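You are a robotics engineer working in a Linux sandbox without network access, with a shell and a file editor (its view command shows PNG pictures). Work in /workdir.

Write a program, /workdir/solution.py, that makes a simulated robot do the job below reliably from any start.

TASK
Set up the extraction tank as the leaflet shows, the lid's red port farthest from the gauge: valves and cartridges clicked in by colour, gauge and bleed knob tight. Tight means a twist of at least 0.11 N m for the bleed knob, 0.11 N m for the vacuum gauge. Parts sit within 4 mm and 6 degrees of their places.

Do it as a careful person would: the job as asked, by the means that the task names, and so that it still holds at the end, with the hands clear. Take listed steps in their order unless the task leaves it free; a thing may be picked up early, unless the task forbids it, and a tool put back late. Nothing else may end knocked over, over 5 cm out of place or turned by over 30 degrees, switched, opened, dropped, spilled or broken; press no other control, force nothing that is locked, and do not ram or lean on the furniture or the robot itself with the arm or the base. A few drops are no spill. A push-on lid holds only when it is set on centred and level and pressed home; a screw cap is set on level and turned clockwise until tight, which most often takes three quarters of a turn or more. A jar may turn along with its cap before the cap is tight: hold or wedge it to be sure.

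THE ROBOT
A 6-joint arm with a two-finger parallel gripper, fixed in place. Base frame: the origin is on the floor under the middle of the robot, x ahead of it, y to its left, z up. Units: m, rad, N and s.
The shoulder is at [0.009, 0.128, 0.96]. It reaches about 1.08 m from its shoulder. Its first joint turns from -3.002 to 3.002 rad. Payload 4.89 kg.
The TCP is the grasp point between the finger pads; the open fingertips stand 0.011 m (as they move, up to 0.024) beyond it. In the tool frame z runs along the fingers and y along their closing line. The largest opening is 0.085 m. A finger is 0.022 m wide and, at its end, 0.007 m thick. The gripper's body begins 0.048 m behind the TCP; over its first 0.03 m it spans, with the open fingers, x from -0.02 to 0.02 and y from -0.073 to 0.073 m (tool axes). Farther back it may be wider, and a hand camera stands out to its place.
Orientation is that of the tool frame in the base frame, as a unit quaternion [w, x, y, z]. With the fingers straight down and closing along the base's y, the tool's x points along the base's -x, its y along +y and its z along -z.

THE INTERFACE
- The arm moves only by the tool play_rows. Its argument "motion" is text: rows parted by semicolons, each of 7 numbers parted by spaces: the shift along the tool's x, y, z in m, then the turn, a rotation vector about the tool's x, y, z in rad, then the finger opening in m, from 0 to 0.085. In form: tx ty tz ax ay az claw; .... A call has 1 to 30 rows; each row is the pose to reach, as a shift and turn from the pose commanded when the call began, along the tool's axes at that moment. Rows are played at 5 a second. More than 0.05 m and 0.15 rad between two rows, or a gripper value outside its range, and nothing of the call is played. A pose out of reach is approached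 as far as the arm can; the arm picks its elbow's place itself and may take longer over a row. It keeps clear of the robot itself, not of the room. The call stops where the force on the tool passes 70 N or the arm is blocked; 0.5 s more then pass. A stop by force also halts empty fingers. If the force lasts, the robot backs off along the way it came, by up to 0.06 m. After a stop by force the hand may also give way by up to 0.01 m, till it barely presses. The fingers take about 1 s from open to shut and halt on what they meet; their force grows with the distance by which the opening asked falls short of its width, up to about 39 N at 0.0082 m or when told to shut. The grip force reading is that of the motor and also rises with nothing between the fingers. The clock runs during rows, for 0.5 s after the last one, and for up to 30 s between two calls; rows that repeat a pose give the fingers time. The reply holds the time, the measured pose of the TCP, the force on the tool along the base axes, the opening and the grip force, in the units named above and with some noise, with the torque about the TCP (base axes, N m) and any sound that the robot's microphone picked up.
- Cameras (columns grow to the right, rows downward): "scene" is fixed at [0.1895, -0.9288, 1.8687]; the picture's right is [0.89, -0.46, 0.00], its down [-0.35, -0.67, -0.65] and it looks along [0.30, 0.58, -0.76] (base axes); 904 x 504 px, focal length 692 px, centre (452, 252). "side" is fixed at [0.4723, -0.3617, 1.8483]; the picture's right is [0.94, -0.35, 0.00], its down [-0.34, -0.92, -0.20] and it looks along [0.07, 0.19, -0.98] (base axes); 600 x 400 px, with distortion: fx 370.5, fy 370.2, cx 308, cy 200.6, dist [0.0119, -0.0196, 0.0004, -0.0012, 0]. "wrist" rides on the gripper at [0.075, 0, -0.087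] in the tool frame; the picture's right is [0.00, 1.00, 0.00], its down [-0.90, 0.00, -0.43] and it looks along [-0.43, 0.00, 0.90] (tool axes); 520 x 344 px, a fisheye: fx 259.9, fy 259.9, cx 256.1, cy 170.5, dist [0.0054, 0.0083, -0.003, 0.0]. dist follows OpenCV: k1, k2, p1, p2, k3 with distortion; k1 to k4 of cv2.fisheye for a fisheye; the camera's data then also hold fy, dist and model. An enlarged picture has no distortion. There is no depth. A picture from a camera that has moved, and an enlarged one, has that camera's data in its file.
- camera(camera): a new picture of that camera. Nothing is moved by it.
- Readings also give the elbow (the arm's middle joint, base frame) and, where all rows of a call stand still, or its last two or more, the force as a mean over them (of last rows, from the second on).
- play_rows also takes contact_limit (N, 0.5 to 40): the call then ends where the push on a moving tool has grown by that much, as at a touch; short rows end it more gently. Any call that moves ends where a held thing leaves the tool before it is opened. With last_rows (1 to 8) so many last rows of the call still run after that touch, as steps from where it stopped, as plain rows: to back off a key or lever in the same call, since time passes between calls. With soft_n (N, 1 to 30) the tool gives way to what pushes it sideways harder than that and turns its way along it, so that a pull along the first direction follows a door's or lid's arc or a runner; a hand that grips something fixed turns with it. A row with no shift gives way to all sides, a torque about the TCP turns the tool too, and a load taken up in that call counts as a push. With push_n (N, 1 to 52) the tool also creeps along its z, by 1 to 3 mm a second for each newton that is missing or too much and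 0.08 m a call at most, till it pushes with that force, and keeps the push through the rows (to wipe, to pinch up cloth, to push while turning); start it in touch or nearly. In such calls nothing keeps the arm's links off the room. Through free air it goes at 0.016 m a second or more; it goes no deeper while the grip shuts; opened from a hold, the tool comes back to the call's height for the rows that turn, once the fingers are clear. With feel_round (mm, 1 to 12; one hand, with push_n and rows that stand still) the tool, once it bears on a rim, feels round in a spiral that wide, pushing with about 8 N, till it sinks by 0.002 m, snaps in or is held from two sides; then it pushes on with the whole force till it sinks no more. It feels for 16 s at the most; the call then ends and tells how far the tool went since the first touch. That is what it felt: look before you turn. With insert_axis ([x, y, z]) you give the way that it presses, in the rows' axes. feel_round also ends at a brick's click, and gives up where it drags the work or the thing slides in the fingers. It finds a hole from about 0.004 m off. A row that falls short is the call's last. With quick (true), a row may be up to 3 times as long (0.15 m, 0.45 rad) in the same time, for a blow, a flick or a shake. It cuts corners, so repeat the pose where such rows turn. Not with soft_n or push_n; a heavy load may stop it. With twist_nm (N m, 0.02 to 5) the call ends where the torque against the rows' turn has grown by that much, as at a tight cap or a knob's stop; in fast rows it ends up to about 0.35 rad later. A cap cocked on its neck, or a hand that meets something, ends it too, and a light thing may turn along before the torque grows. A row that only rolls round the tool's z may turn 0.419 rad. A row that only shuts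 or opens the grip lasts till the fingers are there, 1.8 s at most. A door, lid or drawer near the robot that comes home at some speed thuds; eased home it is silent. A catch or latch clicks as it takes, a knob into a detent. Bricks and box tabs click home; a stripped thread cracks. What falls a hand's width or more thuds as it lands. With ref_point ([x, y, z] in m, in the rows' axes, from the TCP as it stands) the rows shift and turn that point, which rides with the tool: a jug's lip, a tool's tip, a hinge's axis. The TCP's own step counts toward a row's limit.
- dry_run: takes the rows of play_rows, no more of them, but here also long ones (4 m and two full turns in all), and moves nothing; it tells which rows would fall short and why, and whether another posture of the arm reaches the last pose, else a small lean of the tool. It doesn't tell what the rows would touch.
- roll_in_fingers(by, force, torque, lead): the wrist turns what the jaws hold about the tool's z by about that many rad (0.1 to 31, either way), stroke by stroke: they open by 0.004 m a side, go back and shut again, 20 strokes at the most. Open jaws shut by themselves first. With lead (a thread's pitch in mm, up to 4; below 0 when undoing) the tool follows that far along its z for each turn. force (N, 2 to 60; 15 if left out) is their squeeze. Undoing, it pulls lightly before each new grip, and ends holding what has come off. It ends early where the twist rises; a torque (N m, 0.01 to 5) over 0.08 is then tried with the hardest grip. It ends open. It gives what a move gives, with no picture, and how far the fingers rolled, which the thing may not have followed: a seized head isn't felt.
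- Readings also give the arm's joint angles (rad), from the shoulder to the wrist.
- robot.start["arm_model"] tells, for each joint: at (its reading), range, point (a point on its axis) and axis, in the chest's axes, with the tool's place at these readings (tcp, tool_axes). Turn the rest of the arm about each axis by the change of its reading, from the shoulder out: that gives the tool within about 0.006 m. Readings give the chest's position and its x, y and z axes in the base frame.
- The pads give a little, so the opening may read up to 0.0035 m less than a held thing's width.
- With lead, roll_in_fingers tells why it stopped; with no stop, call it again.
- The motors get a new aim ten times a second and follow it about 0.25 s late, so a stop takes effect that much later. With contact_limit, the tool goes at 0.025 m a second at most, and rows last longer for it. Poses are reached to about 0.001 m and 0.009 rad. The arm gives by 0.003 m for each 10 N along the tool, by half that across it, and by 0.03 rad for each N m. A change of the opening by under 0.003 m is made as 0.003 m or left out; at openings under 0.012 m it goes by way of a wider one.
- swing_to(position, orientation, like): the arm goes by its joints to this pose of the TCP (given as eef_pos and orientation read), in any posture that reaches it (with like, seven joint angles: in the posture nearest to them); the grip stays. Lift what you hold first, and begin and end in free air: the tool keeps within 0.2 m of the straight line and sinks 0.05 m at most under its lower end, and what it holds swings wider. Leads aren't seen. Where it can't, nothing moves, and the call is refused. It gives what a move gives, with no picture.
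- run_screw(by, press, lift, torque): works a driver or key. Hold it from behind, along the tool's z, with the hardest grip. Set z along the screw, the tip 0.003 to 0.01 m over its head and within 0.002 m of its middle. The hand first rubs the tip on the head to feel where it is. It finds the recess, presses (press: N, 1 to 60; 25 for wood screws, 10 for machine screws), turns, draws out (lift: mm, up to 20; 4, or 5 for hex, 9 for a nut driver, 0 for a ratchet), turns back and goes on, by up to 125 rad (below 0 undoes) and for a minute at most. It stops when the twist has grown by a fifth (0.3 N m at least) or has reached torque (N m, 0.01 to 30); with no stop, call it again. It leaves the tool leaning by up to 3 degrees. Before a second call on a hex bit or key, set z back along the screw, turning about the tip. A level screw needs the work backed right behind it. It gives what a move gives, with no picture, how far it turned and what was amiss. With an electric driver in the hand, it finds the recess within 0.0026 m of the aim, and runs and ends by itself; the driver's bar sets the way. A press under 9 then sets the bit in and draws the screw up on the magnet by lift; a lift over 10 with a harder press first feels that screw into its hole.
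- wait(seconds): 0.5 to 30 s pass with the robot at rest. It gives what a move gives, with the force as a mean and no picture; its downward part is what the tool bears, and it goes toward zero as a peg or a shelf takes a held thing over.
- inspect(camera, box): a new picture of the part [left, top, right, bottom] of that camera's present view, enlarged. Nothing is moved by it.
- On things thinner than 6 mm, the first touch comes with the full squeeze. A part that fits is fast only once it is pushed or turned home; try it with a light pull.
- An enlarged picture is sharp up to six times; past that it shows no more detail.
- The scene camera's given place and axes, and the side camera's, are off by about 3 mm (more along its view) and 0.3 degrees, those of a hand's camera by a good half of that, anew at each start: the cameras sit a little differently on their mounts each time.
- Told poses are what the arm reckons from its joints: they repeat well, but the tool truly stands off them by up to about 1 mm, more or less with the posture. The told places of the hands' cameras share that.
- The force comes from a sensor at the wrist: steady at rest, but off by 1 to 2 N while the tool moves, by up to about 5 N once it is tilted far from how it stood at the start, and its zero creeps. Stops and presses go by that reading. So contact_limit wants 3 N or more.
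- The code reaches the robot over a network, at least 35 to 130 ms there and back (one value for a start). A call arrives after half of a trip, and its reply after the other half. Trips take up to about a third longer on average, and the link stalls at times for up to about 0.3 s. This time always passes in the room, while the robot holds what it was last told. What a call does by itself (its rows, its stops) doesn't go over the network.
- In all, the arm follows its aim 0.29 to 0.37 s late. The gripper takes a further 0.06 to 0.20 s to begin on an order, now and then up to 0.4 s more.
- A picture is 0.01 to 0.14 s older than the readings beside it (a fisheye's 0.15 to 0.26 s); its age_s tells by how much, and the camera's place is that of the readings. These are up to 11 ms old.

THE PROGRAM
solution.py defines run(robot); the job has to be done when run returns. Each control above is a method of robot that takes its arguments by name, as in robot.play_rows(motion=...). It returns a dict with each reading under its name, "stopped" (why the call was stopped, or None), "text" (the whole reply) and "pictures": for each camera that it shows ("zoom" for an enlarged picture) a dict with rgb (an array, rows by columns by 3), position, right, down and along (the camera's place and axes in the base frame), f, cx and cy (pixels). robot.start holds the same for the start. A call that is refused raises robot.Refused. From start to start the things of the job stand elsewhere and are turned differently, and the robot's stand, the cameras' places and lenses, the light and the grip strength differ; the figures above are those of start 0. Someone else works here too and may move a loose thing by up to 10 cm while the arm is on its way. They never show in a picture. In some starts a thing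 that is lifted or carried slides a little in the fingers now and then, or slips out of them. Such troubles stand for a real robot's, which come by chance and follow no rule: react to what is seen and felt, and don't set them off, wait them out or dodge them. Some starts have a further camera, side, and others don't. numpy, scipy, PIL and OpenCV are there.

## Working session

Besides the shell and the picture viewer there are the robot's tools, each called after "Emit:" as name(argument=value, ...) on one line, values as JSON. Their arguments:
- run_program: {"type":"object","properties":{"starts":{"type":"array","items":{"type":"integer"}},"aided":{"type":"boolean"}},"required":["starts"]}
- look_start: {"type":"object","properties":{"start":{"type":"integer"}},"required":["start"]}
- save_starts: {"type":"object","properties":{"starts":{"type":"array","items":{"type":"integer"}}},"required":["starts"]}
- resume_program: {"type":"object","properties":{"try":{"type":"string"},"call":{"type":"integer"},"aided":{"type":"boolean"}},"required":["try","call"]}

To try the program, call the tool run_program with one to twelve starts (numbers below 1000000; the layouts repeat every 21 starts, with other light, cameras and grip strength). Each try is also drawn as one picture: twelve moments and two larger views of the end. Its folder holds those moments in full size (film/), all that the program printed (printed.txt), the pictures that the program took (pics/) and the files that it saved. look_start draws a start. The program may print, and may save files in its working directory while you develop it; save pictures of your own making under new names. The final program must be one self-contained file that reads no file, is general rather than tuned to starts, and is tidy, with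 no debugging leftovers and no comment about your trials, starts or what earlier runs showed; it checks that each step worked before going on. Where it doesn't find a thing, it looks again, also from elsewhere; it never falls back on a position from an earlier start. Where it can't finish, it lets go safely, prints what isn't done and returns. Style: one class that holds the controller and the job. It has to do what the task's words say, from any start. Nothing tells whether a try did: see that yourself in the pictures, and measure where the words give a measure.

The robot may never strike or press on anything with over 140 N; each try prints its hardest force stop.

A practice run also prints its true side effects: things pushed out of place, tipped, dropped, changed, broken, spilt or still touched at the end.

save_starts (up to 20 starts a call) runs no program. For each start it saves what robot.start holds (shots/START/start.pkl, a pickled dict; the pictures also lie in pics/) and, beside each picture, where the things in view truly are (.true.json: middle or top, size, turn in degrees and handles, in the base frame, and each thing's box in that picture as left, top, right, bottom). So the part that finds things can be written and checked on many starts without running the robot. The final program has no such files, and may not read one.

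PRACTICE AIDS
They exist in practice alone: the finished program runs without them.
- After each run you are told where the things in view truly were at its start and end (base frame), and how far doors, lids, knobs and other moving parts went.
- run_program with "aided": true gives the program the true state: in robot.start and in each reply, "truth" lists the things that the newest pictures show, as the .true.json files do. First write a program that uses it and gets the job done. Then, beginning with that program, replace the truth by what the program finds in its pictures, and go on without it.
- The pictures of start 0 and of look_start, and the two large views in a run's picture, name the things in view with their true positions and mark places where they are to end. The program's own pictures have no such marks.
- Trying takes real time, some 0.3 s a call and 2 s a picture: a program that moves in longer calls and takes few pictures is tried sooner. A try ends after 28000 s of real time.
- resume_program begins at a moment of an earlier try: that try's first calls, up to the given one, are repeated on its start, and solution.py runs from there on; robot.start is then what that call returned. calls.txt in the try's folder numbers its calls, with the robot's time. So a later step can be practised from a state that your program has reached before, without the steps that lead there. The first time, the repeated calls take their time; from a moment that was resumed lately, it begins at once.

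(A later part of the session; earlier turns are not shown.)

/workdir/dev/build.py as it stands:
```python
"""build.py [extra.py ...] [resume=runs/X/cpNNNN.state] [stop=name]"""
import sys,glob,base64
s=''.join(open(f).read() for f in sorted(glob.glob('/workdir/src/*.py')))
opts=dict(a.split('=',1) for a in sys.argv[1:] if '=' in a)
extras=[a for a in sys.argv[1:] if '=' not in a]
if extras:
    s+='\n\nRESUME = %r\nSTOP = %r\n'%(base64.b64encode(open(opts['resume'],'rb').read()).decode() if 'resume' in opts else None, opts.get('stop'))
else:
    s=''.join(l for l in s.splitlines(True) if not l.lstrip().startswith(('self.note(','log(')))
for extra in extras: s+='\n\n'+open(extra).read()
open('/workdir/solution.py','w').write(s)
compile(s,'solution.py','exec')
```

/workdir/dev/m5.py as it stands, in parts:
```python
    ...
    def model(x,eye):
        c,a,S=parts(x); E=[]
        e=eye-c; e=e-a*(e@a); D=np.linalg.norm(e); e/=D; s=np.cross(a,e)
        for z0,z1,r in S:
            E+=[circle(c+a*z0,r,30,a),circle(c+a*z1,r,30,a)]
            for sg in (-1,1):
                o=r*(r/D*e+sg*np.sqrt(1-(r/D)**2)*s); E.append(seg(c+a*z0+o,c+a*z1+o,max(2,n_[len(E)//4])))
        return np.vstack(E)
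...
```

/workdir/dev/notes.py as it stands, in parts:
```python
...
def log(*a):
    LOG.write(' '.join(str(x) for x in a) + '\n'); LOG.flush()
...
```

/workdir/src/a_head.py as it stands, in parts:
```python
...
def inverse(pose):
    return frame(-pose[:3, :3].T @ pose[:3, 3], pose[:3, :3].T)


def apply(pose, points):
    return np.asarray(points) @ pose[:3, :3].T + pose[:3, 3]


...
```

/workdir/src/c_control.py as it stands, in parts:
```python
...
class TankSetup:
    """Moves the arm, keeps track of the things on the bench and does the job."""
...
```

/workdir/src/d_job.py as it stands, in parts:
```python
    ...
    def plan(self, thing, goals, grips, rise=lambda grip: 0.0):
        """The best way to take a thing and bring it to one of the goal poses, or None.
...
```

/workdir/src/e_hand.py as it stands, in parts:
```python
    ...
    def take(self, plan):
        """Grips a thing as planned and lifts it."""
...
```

```bash
cd /workdir && cat src/f_steps.py
```

```text
    # ------------------------------------------------------------ checking the tank

    def seat_of(self, thing):
        """The pose in which a thing is to end."""
        kind, first_word = thing.model.kind, thing.name.split()[0]
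        if kind in ('knob', 'gauge'):
            return self.tank.pose @ frame(np.array(TANK_PORTS[thing.name]) * MM - 0.01 * Z)
        if kind in ('holder', 'lid'):
            return self.tank.pose @ frame((0.03 if kind == 'holder' else 0.09) * Z)
        if kind == 'vial':
            return self.holder.pose @ frame((0, VIAL_HOLES[thing.name] * MM, -0.02))
        return self.lid.pose @ frame((0, LID_PORTS[first_word] * MM, -0.02 if kind == 'valve' else 0.007))

    def look_down(self, radius=0.085, distance=0.22):
        """Pictures of both halves of the tank from above."""
        halves = [apply(self.tank.pose, (0, y, 0.085)) for y in (-0.07, 0.07)]
        halves.sort(key=lambda point: np.linalg.norm(point - self.tool[:3, 3]))
        return [self.view_from(point, radius, distance) for point in halves]

    def mask(self, views, kinds):
        """Copies of the views, without the things of these kinds that are in their places."""
        copies = [Record(**{**vars(view), 'inner': view.inner.copy(), 'unclaimed': view.clear.copy()})
                  for view in views]
        for view, thing in itertools.product(copies, self.things.values()):
            if thing.placed and thing.model.kind in kinds:
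                blank(view, view.inner, thing.model, thing.pose)
                blank(view, view.unclaimed, thing.model, thing.pose)
        return copies

    def port_match(self, pose, views):
        """How well the views show the ports, and what is on them, with the tank at a pose.
        They tell its place along its length better than the rim's short end, which may be covered."""
        return sum(colour_match(thing.model, pose @ inverse(self.tank.pose) @ thing.pose, views)[0]
                   for thing in self.things.values() if thing.placed and thing.model.kind in ('tank', 'knob', 'gauge'))

    def tank_shift(self, views, reach):
        """How the views show the tank to have slid, and how surely. Once the lid sits on it, that
        tells best; while the lid lies askew on it, there is nothing to go by."""
        lid, seat = self.lid.pose, self.seat_of(self.lid)
        if self.lid.placed:
            pose, quality = settle(LID, lid, self.mask(views, ('valve', 'cartridge')))
            self.note('follow', self.lid, pose, quality, views, lid)
            is_askew = lean(pose) > 0.03 or pose[2, 3] > seat[2, 3] + 4 * MM
            return frame() if is_askew else footprint(pose) @ inverse(footprint(lid)), quality
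        if lid is not None and np.linalg.norm(lid[:3, 3] - seat[:3, 3]) < 0.04:
            return frame(), 1.0
        pose, quality = fit_rim(self.tank.pose, self.mask(views, ('knob', 'gauge')), reach)
        step = max(np.arange(-0.03, 0.03, MM), key=lambda step: self.port_match(pose @ frame(step * Y), views))
        if abs(step) > 4.5 * MM:
            pose = pose @ frame(step * Y)
        self.note('follow', Record(name='tank', model=RIM), pose, quality, views, self.tank.pose)
        return pose @ inverse(self.tank.pose), quality

    def follow_tank(self):
        """Measures the tank anew, with all that sits on it, as it may have slid; gives the views."""
        for radius, distance, reach in ((0.085, 0.22, 0.025), (0.2, 0.36, 0.11), (0.085, 0.22, 0.025)):
            views = self.look_down(radius, distance)
            shift, quality = self.tank_shift(views, reach)
            if quality > 0.4:
                for thing in self.things.values():
                    if thing.placed:
                        thing.pose = shift @ thing.pose
                if reach < 0.1:
                    return views
        raise Trouble('the tank is no longer where it was')

    def sits(self, thing, pose, slack=0.0):
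        """Whether a pose is a thing's place, or that up to some slack above it."""
        local = inverse(self.seat_of(thing)) @ pose
        is_turned = thing is self.lid and abs(heading(local)) > 0.1
        return (np.linalg.norm(local[:2, 3]) < 4 * MM and -4 * MM < local[2, 3] < 4 * MM + slack
                and lean(pose) < (0.03 if thing.model.flat else 0.08 + 6 * slack) and not is_turned)

    def is_seen_seated(self, thing, views):
        """Whether the views show a thing in its place; if so, its pose is brought up to date."""
        model, seat = thing.model, self.seat_of(thing)
        above = {'holder': ('vial',), 'lid': ('valve', 'cartridge')}.get(model.kind, ())
        views = [view for view in self.mask(views, above) if share_in_view(view, model, seat) > 0.3]
        if not views:
            return False
        if model.flat:
            pose, quality = settle(model, seat @ frame(turn=np.pi * Z * (thing.pose[:3, 0] @ seat[:3, 0] < 0)), views)
        else:
            pose = fit_edges(model, seat, views, [0.001, 0.001, 0.001, 0.02, 0.02, 1e-4], (1.5, 1, 0.6))
            quality = match(model, pose, views)
        self.note('confirm', thing, pose, quality, views, seat)
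        if quality < model.least or not self.sits(thing, pose):
            return False
        thing.pose = pose if model.flat else seat
        return True

    # ------------------------------------------------------------ the steps of the leaflet

    def screwing_hand(self, thing):
        """How far the fingers may turn to either side at a port, and the tool's pose by that angle
        and by the height that the thread has yet to go."""
        is_gauge = thing.model.kind == 'gauge'
        grip = frame((0.032 if is_gauge else 0.015) * Z, np.pi * Y) @ frame(-fingertip(2 * thing.model.grip[0]) * Z)
        middle = min((self.seat_of(thing) @ frame(turn=side * np.pi / 2 * Z) @ grip for side in (1, -1)),
                     key=lambda tool: abs(self.posture(tool).roll))
        return 0.42 if is_gauge else 0.7, lambda angle, height: raised(middle, max(height, 0)) @ frame(turn=angle * Z)

    def start_thread(self, thing):
        """Sets the knob or the gauge on its port and turns it until the thread holds it."""
        seat = self.seat_of(thing)
        swing, tool_at = self.screwing_hand(thing)
        lowest_foot = 0.03 if thing.model.kind == 'gauge' else 0.012
        plan = self.fetch(thing, [seat], lambda grip: 0.0 if grip.angle == 0 and grip.foot > lowest_foot else None)
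        height = self.lower(frame(seat[:3, 3], heading(tool_at(-swing, 0) @ plan.in_hand) * Z), 0.01)
        for _ in range(3):
            if not 0.001 < height < 0.014:
                break
            start = self.aim
            self.play([start @ frame(share * 2 * swing * THREAD_LEAD * Z, share * 2 * swing * Z)
                       for share in np.linspace(0, 1, 12)], twist_nm=0.1)
            self.play([raised(self.aim, 0.0025)] * 6)
            pull = plan.idle_force[2] - self.force[2]
            self.play([raised(self.aim, -0.0025)] * 3)
            self.note(f'pull {pull:.1f}', thing)
            if pull > 2.5:
                thing.placed = True
                self.let_go(plan.grip.width + 0.007)
                thing.pose = raised(seat, height - 2 * swing * THREAD_LEAD)
                return
            self.glide(raised(start, 0.002))
            self.feel_round(2)
            self.ease_off()
            self.glide(raised(self.tool, 0.001))
            self.creep(raised(self.tool, -0.012))
            height = self.height_over(seat)
        raise Trouble(f'the thread of the {thing.name} did not take')

    def tighten(self, thing):
        """Screws the knob or the gauge down, stroke by stroke, until the wrist feels it tight."""
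        swing, tool_at = self.screwing_hand(thing)
        wide = 2 * thing.model.grip[0] + 0.007
        height = thing.pose[2, 3] - self.seat_of(thing)[2, 3]
        angles = np.linspace(-swing, swing, int(2 * swing / 0.135) + 2)
        self.opening = wide
        self.travel(tool_at(swing, height + 0.02))
        self.home_in(tool_at(swing, height + 0.02))
        if self.descend(tool_at(swing, height)) > 4.5 * MM:
            raise Trouble(f'the fingers met something at the {thing.name}')
        angle, idle, twists = swing, [], []
        for _ in range(80):
            back = [tool_at(step, height) for step in (angle, *angles[angles <= angle][::-1], -swing, -swing)]
            self.play(back, [wide] * (len(back) - 2) + [0.0] * 2)
            if abs(self.width + 0.007 - wide) > 0.004:
                raise Trouble(f'the fingers did not find the {thing.name} on its port')
            idle.append(self.reply['torque'][2])
            angle = swing
            if not self.play([tool_at(step, height - (step + swing) * THREAD_LEAD) for step in angles], twist_nm=0.07):
                angle = heading(inverse(tool_at(0, 0)) @ self.tool)
                twists = twists[-1:]
                while angle < swing + 0.05 and not self.is_tight(twists):
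                    angle += 0.02
                    self.play([tool_at(angle, height - (angle + swing) * THREAD_LEAD)] * 2)
                    twists.append(self.reply['torque'][2] - np.mean(idle[-10:]))
                self.note(f'twists {np.round(twists, 2)} h {height * 1e3:.1f} n {len(idle)}', thing)
            height -= (angle + swing) * THREAD_LEAD
            if self.is_tight(twists) or height < -0.005:
                break
        self.set_opening(wide)
        self.glide(raised(self.tool, 0.03), step=0.01)
        thing.pose = raised(self.seat_of(thing), max(height, 0))
        if not self.is_tight(twists) or height > 0.003:
            raise Trouble(f'the {thing.name} did not come tight')
        self.follow_tank()

    @staticmethod
    def is_tight(twists):
        """Whether the last twists that the wrist felt are safely above what counts as tight."""
        return len(twists) > 0 and (twists[-1] > 2 * TIGHT or len(twists) > 2 and np.mean(twists[-3:]) > 1.5 * TIGHT)

    def set_in(self, thing):
        """Lowers the holder, a vial or the lid into its place."""
        seat, kind = self.seat_of(thing), thing.model.kind
        goals = [seat, seat @ frame(turn=np.pi * Z)] if kind == 'holder' else [seat]
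        plan = self.fetch(thing, goals, lambda grip: 0.0 if abs(grip.angle) < 0.3 else None)
        depth = {'holder': 0.072, 'vial': 0.02, 'lid': 0.008}[kind]
        margin = min(0.45 * depth, 0.007)
        if margin < self.lower(plan.goal, depth) < depth + 4 * MM:
            self.feel_round(4)
            self.descend(self.tool_for(raised(plan.goal, -0.003)))
            self.note('felt %.1f' % (1e3 * self.height_over(plan.goal)), self.held.thing)
        if self.height_over(plan.goal) > margin:
            raise Trouble(f'the {thing.name} did not go into its place')
        self.let_go(plan.give.opening)
        thing.placed = True
        if thing is self.lid:
            thing.pose = seat

    def look_over(self, thing):
        """Makes sure by sight that the holder, a vial or the lid sits in its place."""
        views = self.follow_tank()
        if thing.model.kind == 'vial':
            self.is_seen_seated(self.holder, views)
        if not self.is_seen_seated(thing, views):
            thing.placed = False
            raise Trouble(f'the {thing.name} does not sit in its place')

    def plug_in(self, thing):
        """Sticks a valve into its port of the lid, or a cartridge into its valve."""
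        stem = thing.model.prisms[0].high

        def rise(grip):
            needed = max(stem + 0.0015 - grip.foot, 0.0)
            return needed if needed <= (0.01 if thing.model.kind == 'valve' else 0) else None

        plan = self.fetch(thing, [self.seat_of(thing)], rise)
        if self.lower(plan.goal, stem, plan.rise) > stem + 3 * MM:
            raise Trouble(f'the {thing.name} met something above its place')
        entered = 0.017 if thing.model.kind == 'valve' else 0.0082
        if self.bear_down((6, 9)) > entered:
            self.feel_round(4)
        self.bear_down((9, 12))
        if self.bear_down((15,), gives_way=False) > entered:
            raise Trouble(f'the {thing.name} did not go into its place')
        self.bear_down(range(19, 28 if plan.rise else 60, 4), gives_way=False)
        self.note('stuck %.1f' % (1e3 * self.height_over(plan.goal)), thing)
        if thing.model.kind == 'cartridge' and not self.has_clicked and thing.troubles < self.TRIES / 2:
            raise Trouble(f'the {thing.name} did not click in')
        self.let_go(plan.give.opening)
        thing.placed = True

    def pressing_hand(self, point):
        """The tool's pose, leaning no more than the arm's reach asks for, whose shut fingertips rest on a point."""
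        outward = self.posture(frame(point, np.pi * Y)).outward
        facing = frame(point, np.arctan2(outward[1], outward[0]) * Z)
        for tilt in np.arange(0, 0.7, 0.1):
            edge = np.array([0, 0.007 * (tilt > 0), fingertip(0.0)])
            tool = facing @ frame(turn=-tilt * Y) @ frame(turn=np.pi / 2 * Z) @ frame(turn=np.pi * Y) @ frame(-edge)
            if self.reachable(raised(tool, 0.04)):
                break
        return tool

    def press_home(self, thing):
        """Presses a valve or a cartridge with the shut fingertips, ever harder, until it clicks."""
        seat, stem = self.seat_of(thing), thing.model.prisms[0].high
        tool = self.pressing_hand(apply(seat, thing.model.corners[:, 2].max() * Z))
        self.travel(raised(tool, stem + 0.008))
        self.set_opening(0.0)
        self.home_in(raised(tool, stem + 0.008))
        self.descend(raised(tool, -0.004))
        thing.placed = -0.003 < self.tool[2, 3] - tool[2, 3] < stem
        self.note('press touch %.1f' % (1e3 * (self.tool[2, 3] - tool[2, 3])), thing)
        if not thing.placed:
            raise Trouble(f'the {thing.name} does not stand in its place')
        for depth in np.arange(0.002, 0.018, 0.003):
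            self.play(self.line(self.aim, raised(tool, -depth), 0.0015) + [raised(tool, -depth)] * 2, contact_limit=40)
            self.note('press %.0f %.1f' % (1e3 * depth, 1e3 * (self.tool[2, 3] - tool[2, 3])), thing)
            if self.has_clicked or self.force[2] > 48:
                break
        thing.placed = self.has_clicked or -0.004 < self.tool[2, 3] - tool[2, 3] < 0.001
        self.glide(raised(self.tool, 0.04), step=0.01)
        if not thing.placed:
            raise Trouble(f'the {thing.name} did not click in')
        thing.pose = seat
        self.follow_tank()

    def do_step(self, thing):
        """Puts a thing in its place, unless it is there already, and finishes that step."""
        kind, self.has_clicked = thing.model.kind, False
        place, finish = ((self.start_thread, self.tighten) if kind in ('knob', 'gauge') else
                         (self.plug_in, self.press_home) if kind in ('valve', 'cartridge') else
                         (self.set_in, self.look_over))
        if not thing.placed:
            self.locate(thing)
            slack = 0.0 if place == self.set_in else thing.model.prisms[0].high - 0.005
            thing.placed = self.sits(thing, thing.pose, slack)
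        if not thing.placed:
            place(thing)
        finish(thing)
        thing.done = True

    def undone(self):
        """The things still to do, in the leaflet's order. Among those of one kind, the ones that
        gave trouble come last, and the highest first, as they are most in the way of the others."""
        things = [thing for thing in self.things.values() if thing is not self.tank and not thing.done]
        return sorted(things, key=lambda thing: (ORDER.index(thing.model.kind), thing.troubles // 2,
                                                 0 if thing.pose is None else -self.top(thing)))

    def look_at_cartridges(self):
        """Takes up again any cartridge that is not seen in its place."""
        views = [self.view_from(apply(self.lid.pose, (0, y, 0.045)), 0.09, 0.28, tilt=0.75) for y in (-0.03, 0.03)]
        for thing in self.things.values():
            if thing.model.kind == 'cartridge' and thing.done and not self.is_seen_seated(thing, views):
                thing.placed = thing.done = False
                thing.troubles += 1

    def work(self):
        """Does the steps of the leaflet, going on from a clear state whenever one goes wrong."""
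        if self.mat is None:
            self.survey(self.find_tank())
        is_upset = False
        while undone := self.undone():
            if undone[0].troubles >= self.TRIES:
                raise Trouble(f'the {undone[0].name} could not be put in its place')
            try:
                if is_upset:
                    self.recover()
                    self.follow_tank()
                is_upset = False
                self.do_step(undone[0])
                if len(undone) == 1 or undone[0].model.kind == 'cartridge' and not self.has_clicked:
                    self.look_at_cartridges()
            except (Trouble, self.robot.Refused) as trouble:
                self.note(f'TROUBLE {trouble}')
                undone[0].troubles += 1
                is_upset = True

    def run(self):
        """Does the job, leaves the hand empty and clear, and tells how it went."""
        try:
            self.work()
        except Exception as error:
            print(f'Stopped: {error}.')
            self.note('STOPPED ' + __import__('traceback').format_exc())
        if self.mat is not None:
            with contextlib.suppress(Trouble, self.robot.Refused):
                self.recover()
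                self.glide(self.drawn_in(raised(self.tool, 0.05)))
        names = ', '.join(thing.name for thing in self.undone())
        print(f'Not done: {names}.' if names else 'The tank is set up.')


def run(robot):
    TankSetup(robot).run()
```

```bash
cd /workdir && cat > dev/xrough.py <<'EOF'
_take = TankSetup.take
def _new_take(self, plan):
    if plan.grip.angle is None:
        ih = plan.in_hand
        log('ROUGH', plan.thing.name, 'axis in tool', ih[:3, 2].round(2), 'middle', (apply(ih, plan.thing.model.middle) * 1e3).round(1),
            'width %.1f open %.1f firm %.1f merit %.1f' % (plan.grip.width * 1e3, plan.take.opening * 1e3, plan.grip.firmness, plan.merit),
            'at mat', (apply(inverse(self.mat) @ plan.thing.pose, plan.thing.model.middle) * 1e3).round(0))
    _take(self, plan)
    if plan.grip.angle is None:
        self.note('rough lifted', plan.thing)
TankSetup.take = _new_take
EOF
python3 dev/build.py dev/notes.py dev/xrough.py && echo ok
```

```text
ok
```

Emit:
run_program(starts=[101,98,100,85,94,102], aided=true)

```text
start 101: the program ran to its end; ended at 2426 s after 1414 calls; force stops 0; side effects: none; picture: runs/037_start101/film.png
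truly, at the start (base frame, m): vial holder middle [0.682, -0.067, 0.781], turned 160.0 degrees; collecting vial middle [0.646, -0.154, 0.776], turned 77.0 degrees; collecting vial middle [0.789, -0.297, 0.776], turned -120.0 degrees; collecting vial middle [0.723, -0.237, 0.776], turned -62.0 degrees; collecting vial middle [0.892, -0.42, 0.776], turned 106.0 degrees; tank lid middle [0.817, 0.15, 0.776], turned -90.0 degrees; red flow valve middle [0.718, 0.038, 0.756], turned -40.0 degrees; red cartridge middle [0.751, -0.35, 0.757], turned -24.0 degrees; yellow flow valve middle [0.723, 0.254, 0.756], turned 111.0 degrees; yellow cartridge middle [0.719, -0.51, 0.754], turned -155.0 degrees; green flow valve middle [0.651, 0.021, 0.757], turned -14.0 degrees; green cartridge middle [0.694, -0.318, 0.757], turned -2.0 degrees; blue flow valve middle [0.75, 0.153, 0.756], turned 10.0 degrees; blue cartridge middle [0.684, -0.41, 0.757], turned -18.0 degrees; bleed knob middle [0.816, -0.491, 0.761], turned 64.0 degrees; vacuum gauge middle [0.843, -0.375, 0.769], turned -88.0 degrees
truly, at the end (base frame, m): vial holder middle [0.843, -0.101, 0.789], turned 90.0 degrees; collecting vial middle [0.843, -0.133, 0.787], turned 61.0 degrees; collecting vial middle [0.843, -0.069, 0.787], turned -117.0 degrees; collecting vial middle [0.844, -0.173, 0.787], turned -107.0 degrees; collecting vial middle [0.843, -0.029, 0.787], turned 46.0 degrees; tank lid middle [0.842, -0.101, 0.842], turned -90.0 degrees; red flow valve middle [0.843, -0.029, 0.836], turned -40.0 degrees; red cartridge middle [0.843, -0.029, 0.882], turned 146.0 degrees; yellow flow valve middle [0.842, -0.069, 0.836], turned 68.0 degrees; yellow cartridge middle [0.843, -0.069, 0.882], turned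 -162.0 degrees; green flow valve middle [0.842, -0.133, 0.836], turned -113.0 degrees; green cartridge middle [0.842, -0.133, 0.882], turned 169.0 degrees; blue flow valve middle [0.842, -0.173, 0.836], turned 65.0 degrees; blue cartridge middle [0.842, -0.173, 0.882], turned 174.0 degrees; bleed knob middle [0.816, -0.232, 0.801], turned 51.0 degrees; vacuum gauge middle [0.86, -0.232, 0.809], turned 102.0 degrees
The tank is set up.

start 98: the program ran to its end; ended at 2235 s after 1300 calls; force stops 0; side effects: none; picture: runs/037_start98/film.png
truly, at the start (base frame, m): vial holder middle [0.769, -0.143, 0.781], turned -131.0 degrees; collecting vial middle [0.61, -0.475, 0.776], turned 6.0 degrees; collecting vial middle [0.641, -0.26, 0.776], turned 63.0 degrees; collecting vial middle [0.419, -0.555, 0.776], turned 75.0 degrees; collecting vial middle [0.617, -0.334, 0.776], turned 53.0 degrees; tank lid middle [1.06, -0.198, 0.771], turned -143.0 degrees; red flow valve middle [0.862, -0.12, 0.756], turned 179.0 degrees; red cartridge middle [0.557, -0.493, 0.757], turned 141.0 degrees; yellow flow valve middle [0.979, -0.093, 0.756], turned -12.0 degrees; yellow cartridge middle [0.428, -0.611, 0.75], turned 153.0 degrees; green flow valve middle [0.826, -0.252, 0.756], turned -79.0 degrees; green cartridge middle [0.567, -0.386, 0.757], turned 139.0 degrees; blue flow valve middle [0.921, -0.107, 0.768], turned -135.0 degrees; blue cartridge middle [0.499, -0.473, 0.757], turned 111.0 degrees; bleed knob middle [0.535, -0.592, 0.764], turned -135.0 degrees; vacuum gauge middle [0.592, -0.535, 0.772], turned -135.0 degrees
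truly, at the end (base frame, m): vial holder middle [0.807, -0.383, 0.789], turned -135.0 degrees; collecting vial middle [0.756, -0.434, 0.787], turned 79.0 degrees; collecting vial middle [0.829, -0.361, 0.787], turned 93.0 degrees; collecting vial middle [0.858, -0.332, 0.787], turned 165.0 degrees; collecting vial middle [0.784, -0.406, 0.787], turned 98.0 degrees; tank lid middle [0.808, -0.382, 0.842], turned -135.0 degrees; red flow valve middle [0.86, -0.331, 0.836], turned 129.0 degrees; red cartridge middle [0.86, -0.331, 0.882], turned 141.0 degrees; yellow flow valve middle [0.831, -0.36, 0.836], turned 140.0 degrees; yellow cartridge middle [0.832, -0.36, 0.882], turned 161.0 degrees; green flow valve middle [0.785, -0.404, 0.836], turned -143.0 degrees; green cartridge middle [0.785, -0.404, 0.882], turned 131.0 degrees; blue flow valve middle [0.757, -0.432, 0.836], turned -164.0 degrees; blue cartridge middle [0.757, -0.432, 0.882], turned 142.0 degrees; bleed knob middle [0.697, -0.456, 0.801], turned -163.0 degrees; vacuum gauge middle [0.728, -0.488, 0.809], turned 171.0 degrees
The tank is set up.

start 100: the program ran to its end; ended at 1903 s after 1120 calls; force stops 1, the hardest at 70 N; side effects: none; picture: runs/037_start100/film.png
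truly, at the start (base frame, m): vial holder middle [0.652, 0.295, 0.781], turned -90.0 degrees; collecting vial middle [0.614, -0.161, 0.776], turned -99.0 degrees; collecting vial middle [0.754, -0.091, 0.776], turned -65.0 degrees; collecting vial middle [0.688, -0.09, 0.776], turned 12.0 degrees; collecting vial middle [0.635, -0.04, 0.776], turned 50.0 degrees; tank lid middle [0.817, 0.3, 0.776], turned -90.0 degrees; red flow valve middle [0.705, 0.28, 0.756], turned -33.0 degrees; red cartridge middle [0.751, -0.227, 0.757], turned 161.0 degrees; yellow flow valve middle [0.727, 0.378, 0.768], turned -90.0 degrees; yellow cartridge middle [0.728, -0.395, 0.749], turned -102.0 degrees; green flow valve middle [0.766, 0.15, 0.756], turned -55.0 degrees; green cartridge middle [0.769, -0.151, 0.757], turned 95.0 degrees; blue flow valve middle [0.751, 0.344, 0.757], turned 7.0 degrees; blue cartridge middle [0.717, -0.264, 0.788], turned -90.0 degrees; bleed knob middle [0.819, -0.376, 0.753], turned -113.0 degrees; vacuum gauge middle [0.797, -0.21, 0.772], turned -90.0 degrees
truly, at the end (base frame, m): vial holder middle [0.846, 0.052, 0.789], turned -90.0 degrees; collecting vial middle [0.846, -0.02, 0.787], turned -146.0 degrees; collecting vial middle [0.847, 0.123, 0.787], turned -125.0 degrees; collecting vial middle [0.846, 0.084, 0.787], turned -19.0 degrees; collecting vial middle [0.846, 0.02, 0.787], turned 20.0 degrees; tank lid middle [0.845, 0.053, 0.842], turned -90.0 degrees; red flow valve middle [0.845, 0.125, 0.836], turned -142.0 degrees; red cartridge middle [0.845, 0.125, 0.882], turned -170.0 degrees; yellow flow valve middle [0.845, 0.085, 0.836], turned -152.0 degrees; yellow cartridge middle [0.846, 0.085, 0.882], turned -170.0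 degrees; green flow valve middle [0.845, 0.021, 0.836], turned -131.0 degrees; green cartridge middle [0.845, 0.021, 0.882], turned 154.0 degrees; blue flow valve middle [0.844, -0.019, 0.836], turned -143.0 degrees; blue cartridge middle [0.844, -0.019, 0.882], turned -60.0 degrees; bleed knob middle [0.818, -0.078, 0.801], turned -121.0 degrees; vacuum gauge middle [0.861, -0.078, 0.809], turned -140.0 degrees
The tank is set up.

start 85: the program ran to its end; ended at 2712 s after 1504 calls; force stops 0; side effects: none; picture: runs/037_start85/film.png
truly, at the start (base frame, m): vial holder middle [0.652, 0.395, 0.781], turned -90.0 degrees; collecting vial middle [0.65, 0.201, 0.776], turned -94.0 degrees; collecting vial middle [0.649, 0.035, 0.776], turned 98.0 degrees; collecting vial middle [0.615, 0.145, 0.776], turned 172.0 degrees; collecting vial middle [0.728, -0.001, 0.776], turned -78.0 degrees; tank lid middle [0.9, 0.438, 0.768], turned 90.0 degrees; red flow valve middle [0.727, 0.374, 0.768], turned -90.0 degrees; red cartridge middle [0.617, -0.128, 0.757], turned -89.0 degrees; yellow flow valve middle [0.746, 0.493, 0.756], turned 113.0 degrees; yellow cartridge middle [0.748, -0.295, 0.749], turned -90.0 degrees; green flow valve middle [0.76, 0.264, 0.756], turned 78.0 degrees; green cartridge middle [0.67, -0.035, 0.757], turned -44.0 degrees; blue flow valve middle [0.78, 0.442, 0.756], turned 93.0 degrees; blue cartridge middle [0.74, -0.142, 0.757], turned 99.0 degrees; bleed knob middle [0.822, -0.19, 0.761], turned -21.0 degrees; vacuum gauge middle [0.822, -0.103, 0.769], turned -176.0 degrees
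truly, at the end (base frame, m): vial holder middle [0.843, 0.147, 0.789], turned -90.0 degrees; collecting vial middle [0.843, 0.179, 0.787], turned -48.0 degrees; collecting vial middle [0.842, 0.115, 0.787], turned 64.0 degrees; collecting vial middle [0.843, 0.075, 0.787], turned 97.0 degrees; collecting vial middle [0.843, 0.219, 0.787], turned -124.0 degrees; tank lid middle [0.843, 0.146, 0.842], turned -90.0 degrees; red flow valve middle [0.843, 0.218, 0.836], turned -105.0 degrees; red cartridge middle [0.843, 0.218, 0.882], turned -169.0 degrees; yellow flow valve middle [0.843, 0.178, 0.836], turned 131.0 degrees; yellow cartridge middle [0.843, 0.178, 0.882], turned -132.0 degrees; green flow valve middle [0.843, 0.114, 0.836], turned -129.0 degrees; green cartridge middle [0.843, 0.114, 0.882], turned -117.0 degrees; blue flow valve middle [0.843, 0.074, 0.836], turned -127.0 degrees; blue cartridge middle [0.843, 0.074, 0.882], turned 176.0 degrees; bleed knob middle [0.817, 0.018, 0.801], turned -81.0 degrees; vacuum gauge middle [0.861, 0.018, 0.809], turned 141.0 degrees
The tank is set up.

start 94: the program ran to its end; ended at 2021 s after 1149 calls; force stops 0; side effects: none; picture: runs/037_start94/film.png
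truly, at the start (base frame, m): vial holder middle [0.588, 0.4, 0.781], turned -100.0 degrees; collecting vial middle [0.714, 0.005, 0.776], turned -94.0 degrees; collecting vial middle [0.691, 0.107, 0.776], turned -99.0 degrees; collecting vial middle [0.584, 0.145, 0.776], turned 48.0 degrees; collecting vial middle [0.591, 0.049, 0.776], turned 36.0 degrees; tank lid middle [0.767, 0.45, 0.776], turned -90.0 degrees; red flow valve middle [0.677, 0.424, 0.768], turned -90.0 degrees; red cartridge middle [0.703, -0.065, 0.776], turned 104.0 degrees; yellow flow valve middle [0.691, 0.552, 0.756], turned 68.0 degrees; yellow cartridge middle [0.713, -0.136, 0.763], turned -145.0 degrees; green flow valve middle [0.709, 0.316, 0.756], turned 131.0 degrees; green cartridge middle [0.628, -0.039, 0.757], turned 174.0 degrees; blue flow valve middle [0.703, 0.488, 0.756], turned 5.0 degrees; blue cartridge middle [0.538, -0.088, 0.749], turned 179.0 degrees; bleed knob middle [0.73, -0.181, 0.761], turned -57.0 degrees; vacuum gauge middle [0.747, -0.06, 0.772], turned -90.0 degrees
truly, at the end (base frame, m): vial holder middle [0.793, 0.2, 0.789], turned -90.0 degrees; collecting vial middle [0.792, 0.169, 0.787], turned -35.0 degrees; collecting vial middle [0.794, 0.272, 0.787], turned -25.0 degrees; collecting vial middle [0.793, 0.128, 0.787], turned -28.0 degrees; collecting vial middle [0.793, 0.233, 0.787], turned 95.0 degrees; tank lid middle [0.793, 0.199, 0.842], turned -90.0 degrees; red flow valve middle [0.793, 0.271, 0.836], turned -105.0 degrees; red cartridge middle [0.793, 0.271, 0.882], turned -117.0 degrees; yellow flow valve middle [0.793, 0.231, 0.836], turned 88.0 degrees; yellow cartridge middle [0.793, 0.231, 0.882], turned -169.0 degrees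; green flow valve middle [0.793, 0.167, 0.836], turned -168.0 degrees; green cartridge middle [0.793, 0.167, 0.882], turned -154.0 degrees; blue flow valve middle [0.793, 0.127, 0.836], turned -27.0 degrees; blue cartridge middle [0.792, 0.127, 0.882], turned -41.0 degrees; bleed knob middle [0.766, 0.07, 0.801], turned -70.0 degrees; vacuum gauge middle [0.81, 0.07, 0.809], turned -150.0 degrees
The tank is set up.

start 102: the program ran to its end; ended at 2045 s after 1190 calls; force stops 0; side effects: none; picture: runs/037_start102/film.png
truly, at the start (base frame, m): vial holder middle [0.517, 0.231, 0.781], turned 89.0 degrees; collecting vial middle [0.58, -0.003, 0.776], turned 76.0 degrees; collecting vial middle [0.548, 0.072, 0.776], turned 159.0 degrees; collecting vial middle [0.676, -0.008, 0.776], turned -172.0 degrees; collecting vial middle [0.546, -0.297, 0.776], turned -124.0 degrees; tank lid middle [0.717, 0.35, 0.776], turned -90.0 degrees; red flow valve middle [0.584, 0.31, 0.756], turned 149.0 degrees; red cartridge middle [0.593, -0.158, 0.757], turned 89.0 degrees; yellow flow valve middle [0.621, 0.453, 0.756], turned 115.0 degrees; yellow cartridge middle [0.617, -0.266, 0.788], turned -90.0 degrees; green flow valve middle [0.621, 0.227, 0.756], turned -28.0 degrees; green cartridge middle [0.485, -0.073, 0.749], turned -172.0 degrees; blue flow valve middle [0.627, 0.376, 0.768], turned -90.0 degrees; blue cartridge middle [0.517, -0.186, 0.757], turned 91.0 degrees; bleed knob middle [0.674, -0.259, 0.761], turned 146.0 degrees; vacuum gauge middle [0.695, -0.128, 0.769], turned 99.0 degrees
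truly, at the end (base frame, m): vial holder middle [0.743, 0.1, 0.789], turned 90.0 degrees; collecting vial middle [0.743, 0.172, 0.787], turned 166.0 degrees; collecting vial middle [0.742, 0.068, 0.787], turned 128.0 degrees; collecting vial middle [0.743, 0.132, 0.787], turned 143.0 degrees; collecting vial middle [0.742, 0.028, 0.787], turned -153.0 degrees; tank lid middle [0.743, 0.101, 0.842], turned -90.0 degrees; red flow valve middle [0.743, 0.173, 0.836], turned 157.0 degrees; red cartridge middle [0.743, 0.173, 0.882], turned -177.0 degrees; yellow flow valve middle [0.743, 0.133, 0.836], turned -6.0 degrees; yellow cartridge middle [0.743, 0.133, 0.882], turned -46.0 degrees; green flow valve middle [0.743, 0.069, 0.836], turned -38.0 degrees; green cartridge middle [0.743, 0.068, 0.882], turned -56.0 degrees; blue flow valve middle [0.742, 0.029, 0.836], turned 179.0 degrees; blue cartridge middle [0.742, 0.029, 0.882], turned -177.0 degrees; bleed knob middle [0.716, -0.03, 0.801], turned 131.0 degrees; vacuum gauge middle [0.76, -0.031, 0.809], turned 60.0 degrees
The tank is set up.
```

```bash
cd /workdir; for r in runs/037_start*; do echo "== $r"; grep -E "TROUBLE|ROUGH|rough lifted|survey|left the tool|passed|STOPPED" $r/log.txt | cut -c1-210; done
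```

```text
== runs/037_start100
[72|55] survey lid, vial holder, vacuum gauge, red cartridge, yellow cartridge, green cartridge, blue cartridge, vial 1, vial 2, vial 3, vial 4, bleed knob, red valve, yellow valve, green valve, blue valve  tcp
    call 639 play_rows: heard: snap / stopped in row 3: the force on the tool passed its limit at 70 N (the readings are from after the stop); the commanded pose is now the measured one
[1189|639] press 14 -1.4 green valve tcp [844.4  22.  877.9] w 0.0 F [-1.2 -0.5  0.9] T [0.08, -0.19, 0.04] in row 3: the force on the tool passed its limit at  heard: snap
ROUGH blue valve axis in tool [-0.  1.  0.] middle [ 3.   0.  17.7] width 36.0 open 54.0 firm 2.9 merit 9.8 at mat [-91. 295.   8.]
[1231|662] rough lifted blue valve tcp [754.5 347.2 800.6] w 36.0 F [-1.3 -0.8 -1.2] T [0.18, -0.19, 0.02]  
ROUGH red valve axis in tool [ 0.5  -0.87  0.  ] middle [-5.   1.5 17.6] width 36.6 open 54.6 firm 2.0 merit 8.5 at mat [-137.  230.    8.]
[1384|759] rough lifted red valve tcp [700.8 279.8 800.1] w 17.1 F [-0.3 -0.4 -1.3] T [0.08, -0.04, 0.01]  
== runs/037_start101
[73|55] survey lid, vial holder, vacuum gauge, red cartridge, yellow cartridge, green cartridge, blue cartridge, vial 1, vial 2, vial 3, vial 4, bleed knob, red valve, yellow valve, green valve, blue valve  tcp
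[539|236] TROUBLE the vacuum gauge is no longer where it was  tcp [ 712.2 -170.3  832.4] w 59.9 F [-0.7 -0.2  0.8] T [0.0, -0.13, 0.02]  
[591|279] survey vacuum gauge  tcp [ 790.8  245.7 1010.5] w 59.9 F [-1.  -0.3  0.6] T [0.0, -0.16, 0.01]  
ROUGH blue valve axis in tool [-0.26 -0.97  0.  ] middle [ 5.6  0.8 17.5] width 37.6 open 55.6 firm 2.4 merit 8.9 at mat [-92. 253.   8.]
[1560|833] rough lifted blue valve tcp [756.2 150.6 799.5] w 37.3 F [-0.7  0.  -0.6] T [-0.02, -0.12, 0.0]  
    call 895 play_rows: stopped in row 4: the held thing left the tool; the commanded pose is now the measured one
[1652|895] TROUBLE the arm stopped in row 4: the held thing left the tool; the commanded pose is now the measured one  tcp [ 687.5 -234.6  912. ] w 0.0 F [-1.  -1.4  0.1] T [0.09, -0.12, -0.18] in row 4: the he
[1802|1001] survey blue valve  tcp [ 821.5 -467.2 1006. ] w 0.0 F [-0.3  0.8  0.7] T [-0.15, -0.04, 0.01]  
ROUGH blue cartridge axis in tool [-0.26  0.97  0.  ] middle [-0.  -1.   9.2] width 74.6 open 79.6 firm 3.0 merit 6.4 at mat [-158. -310.    9.]
[1933|1083] rough lifted blue cartridge tcp [ 684.4 -410.2  791. ] w 74.0 F [0.  1.1 0.8] T [-0.19, -0.01, 0.0]  
ROUGH green cartridge axis in tool [ 0.26 -0.97  0.  ] middle [-6.   4.2 11.2] width 68.3 open 85.0 firm 1.8 merit 8.2 at mat [-148. -217.    8.]
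[2077|1176] rough lifted green cartridge tcp [ 688.4 -322.   793.7] w 66.8 F [-0.1  0.7  0.2] T [-0.11, -0.04, 0.01]  
== runs/037_start102
[74|55] survey lid, vial holder, vacuum gauge, red cartridge, yellow cartridge, green cartridge, blue cartridge, vial 1, vial 2, vial 3, vial 4, bleed knob, red valve, yellow valve, green valve, blue valve  tcp
[1407|782] survey yellow valve  tcp [ 694.1  438.4 1009.4] w 0.0 F [ 0.5 -0.2  0.3] T [-0.03, 0.0, 0.03]  
ROUGH red cartridge axis in tool [ 0. -1.  0.] middle [-6.   0.   9.4] width 74.0 open 85.0 firm 2.3 merit 8.7 at mat [-146. -258.    9.]
[1639|926] rough lifted red cartridge tcp [ 589.6 -159.3  791.5] w 74.1 F [ 0.2  0.  -0.1] T [0.0, -0.03, -0.01]  
ROUGH blue cartridge axis in tool [ 0. -1.  0.] middle [-6.   0.   9.4] width 74.0 open 85.0 firm 2.3 merit 8.7 at mat [-223. -286.    9.]
[1804|1031] rough lifted blue cartridge tcp [ 512.4 -186.1  791.4] w 74.1 F [-0.3  0.4 -0.6] T [-0.06, -0.09, -0.01]  
== runs/037_start85
[77|55] survey lid, vial holder, vacuum gauge, red cartridge, yellow cartridge, green cartridge, blue cartridge, vial 1, vial 2, vial 3, vial 4, bleed knob, red valve, yellow valve, green valve, blue valve  tcp
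    call 75 play_rows: stopped in row 5: the held thing left the tool; the commanded pose is now the measured one
[143|75] TROUBLE the arm stopped in row 5: the held thing left the tool; the commanded pose is now the measured one  tcp [ 819.8 -152.1  892.3] w 0.0 F [-0.3 -0.3  0. ] T [0.05, -0.04, 0.0] in row 5: the held t
[199|119] survey bleed knob  tcp [ 792.1  488.4 1009.3] w 12.8 F [-0.2 -0.1 -0.5] T [0.04, -0.01, 0.0]  
[296|158] TROUBLE the bleed knob is no longer where it was  tcp [701.5 134.4 817.5] w 39.9 F [-0.1  0.2  0.4] T [0.0, -0.04, 0.01]  
[353|201] survey bleed knob  tcp [792.8 551.6 999.7] w 39.9 F [-0.3  1.2 -0.6] T [-0.15, -0.05, -0.04]  
    call 667 play_rows: stopped in row 4: the held thing left the tool; the commanded pose is now the measured one
[1352|667] TROUBLE the arm stopped in row 4: the held thing left the tool; the commanded pose is now the measured one  tcp [882.3 428.3 905.8] w 0.0 F [-0.4  2.  -0.8] T [-0.28, -0.05, -0.05] in row 4: the held
[1412|711] survey lid  tcp [ 814.6 -286.3 1010.2] w 12.8 F [ 0.2  0.5 -0.2] T [-0.03, 0.04, 0.0]  
ROUGH yellow valve axis in tool [ 0. -1.  0.] middle [ 6.   0.  17.7] width 36.0 open 54.0 firm 2.3 merit 9.3 at mat [-96. 343.   9.]
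[1833|968] rough lifted yellow valve tcp [750.9 492.1 799.6] w 35.7 F [-0.3  0.  -0.7] T [0.03, -0.06, -0.03]  
ROUGH blue cartridge axis in tool [-0.26 -0.97  0.  ] middle [ 9.   4.6 11.5] width 67.4 open 79.4 firm 1.2 merit 7.6 at mat [-103. -291.    9.]
[1978|1054] rough lifted blue cartridge tcp [ 746.1 -148.   793.3] w 66.8 F [ 0.   0.5 -0.5] T [-0.06, -0.01, -0.01]  
    call 1146 play_rows: heard: thud / stopped in row 12: the held thing left the tool; the commanded pose is now the measured one
[2132|1146] TROUBLE the arm stopped in row 12: the held thing left the tool; the commanded pose is now the measured one  tcp [700.7  25.5 994.9] w 0.0 F [-0.2  3.2 -1.4] T [-0.38, -0.03, -0.22] in row 12: the h
ROUGH red cartridge axis in tool [-0.  1.  0.] middle [-6.  -0.   9.4] width 74.0 open 85.0 firm 2.3 merit 8.7 at mat [-223. -278.    8.]
[2182|1173] rough lifted red cartridge tcp [ 613.  -129.   791.5] w 73.9 F [ 0.   0.3 -0.6] T [0.0, 0.01, -0.01]  
[2480|1367] survey green cartridge  tcp [ 806.1 -304.5 1009.4] w 0.0 F [ 0.3  0.8 -0.4] T [-0.1, 0.06, -0.01]  
ROUGH green cartridge axis in tool [ 0.25  0.97 -0.07] middle [-1.  -1.  10.8] width 74.6 open 85.0 firm 2.3 merit 8.5 at mat [-60. -98.   9.]
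[2522|1386] TROUBLE the green cartridge did not come up  tcp [778.1  50.4 792.5] w 67.2 F [ 0.   1.3 -1.4] T [-0.1, -0.02, -0.04]  
ROUGH green cartridge axis in tool [ 0.25  0.97 -0.07] middle [-1.  -1.  10.8] width 74.6 open 85.0 firm 2.3 merit 8.4 at mat [ -60. -104.    9.]
[2573|1415] rough lifted green cartridge tcp [778.3  45.7 792.7] w 74.3 F [-0.2  1.5 -1.3] T [-0.15, -0.04, -0.05]  
== runs/037_start94
[73|55] survey lid, vial holder, vacuum gauge, red cartridge, yellow cartridge, green cartridge, blue cartridge, vial 1, vial 2, vial 3, vial 4, bleed knob, red valve, yellow valve, green valve, blue valve  tcp
ROUGH blue valve axis in tool [-0.  1.  0.] middle [ 3.  -0.  17.7] width 36.0 open 54.0 firm 2.9 merit 9.3 at mat [-89. 288.   9.]
[1262|656] rough lifted blue valve tcp [705.2 488.6 798.8] w 35.6 F [-0.1 -0.4  1. ] T [0.04, -0.09, -0.03]  
ROUGH green cartridge axis in tool [ 0. -1.  0.] middle [6.  0.  9.4] width 74.0 open 85.0 firm 2.3 merit 8.7 at mat [-164. -238.    9.]
[1779|989] rough lifted green cartridge tcp [633.  -37.4 791.2] w 73.9 F [ 0.2 -0.5  0.4] T [0.04, -0.05, -0.02]  
== runs/037_start98
[71|55] survey lid, vial holder, vacuum gauge, red cartridge, yellow cartridge, green cartridge, blue cartridge, vial 1, vial 2, vial 3, vial 4, bleed knob, red valve, yellow valve, green valve, blue valve  tcp
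ROUGH yellow valve axis in tool [0.26 0.97 0.  ] middle [ 0.4 -0.8 17.5] width 37.6 open 55.6 firm 2.4 merit 9.3 at mat [-85. 326.   9.]
[1127|591] rough lifted yellow valve tcp [973.9 -90.3 800.2] w 37.1 F [-0.7  1.4 -0.5] T [-0.21, -0.12, -0.03]  
ROUGH red valve axis in tool [-0.71 -0.71  0.  ] middle [ 4.1  4.  18.4] width 29.3 open 47.3 firm 0.9 merit 7.3 at mat [-146.  226.    9.]
[1277|687] rough lifted red valve tcp [ 862.9 -127.   800.7] w 21.5 F [-0.6  0.8  0.1] T [-0.1, -0.07, 0.0]  
    call 688 play_rows: stopped in row 21: the held thing left the tool; the commanded pose is now the measured one
[1282|688] TROUBLE the arm stopped in row 21: the held thing left the tool; the commanded pose is now the measured one  tcp [ 698.5 -281.1  789. ] w 0.0 F [-0.8  1.   0. ] T [-0.13, -0.12, 0.02] in row 21: the 
[1503|832] survey red valve  tcp [ 974.1 -101.4 1003.1] w 0.0 F [-1.3  1.2 -0.5] T [-0.18, -0.2, 0.0]  
ROUGH red cartridge axis in tool [0. 1. 0.] middle [ 3.  -0.   9.4] width 74.0 open 85.0 firm 2.9 merit 9.4 at mat [ -99. -256.    9.]
[1677|940] rough lifted red cartridge tcp [ 558.7 -496.2  791.6] w 73.9 F [-0.8  1.  -0.1] T [-0.1, -0.11, 0.0]  
ROUGH blue cartridge axis in tool [ 0.26 -0.97  0.  ] middle [0.  1.  9.2] width 74.6 open 85.0 firm 3.0 merit 9.5 at mat [-154. -281.    8.]
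[1848|1043] rough lifted blue cartridge tcp [ 498.7 -473.1  791.7] w 73.9 F [-0.9  0.6 -0.9] T [-0.05, -0.13, -0.01]  
```

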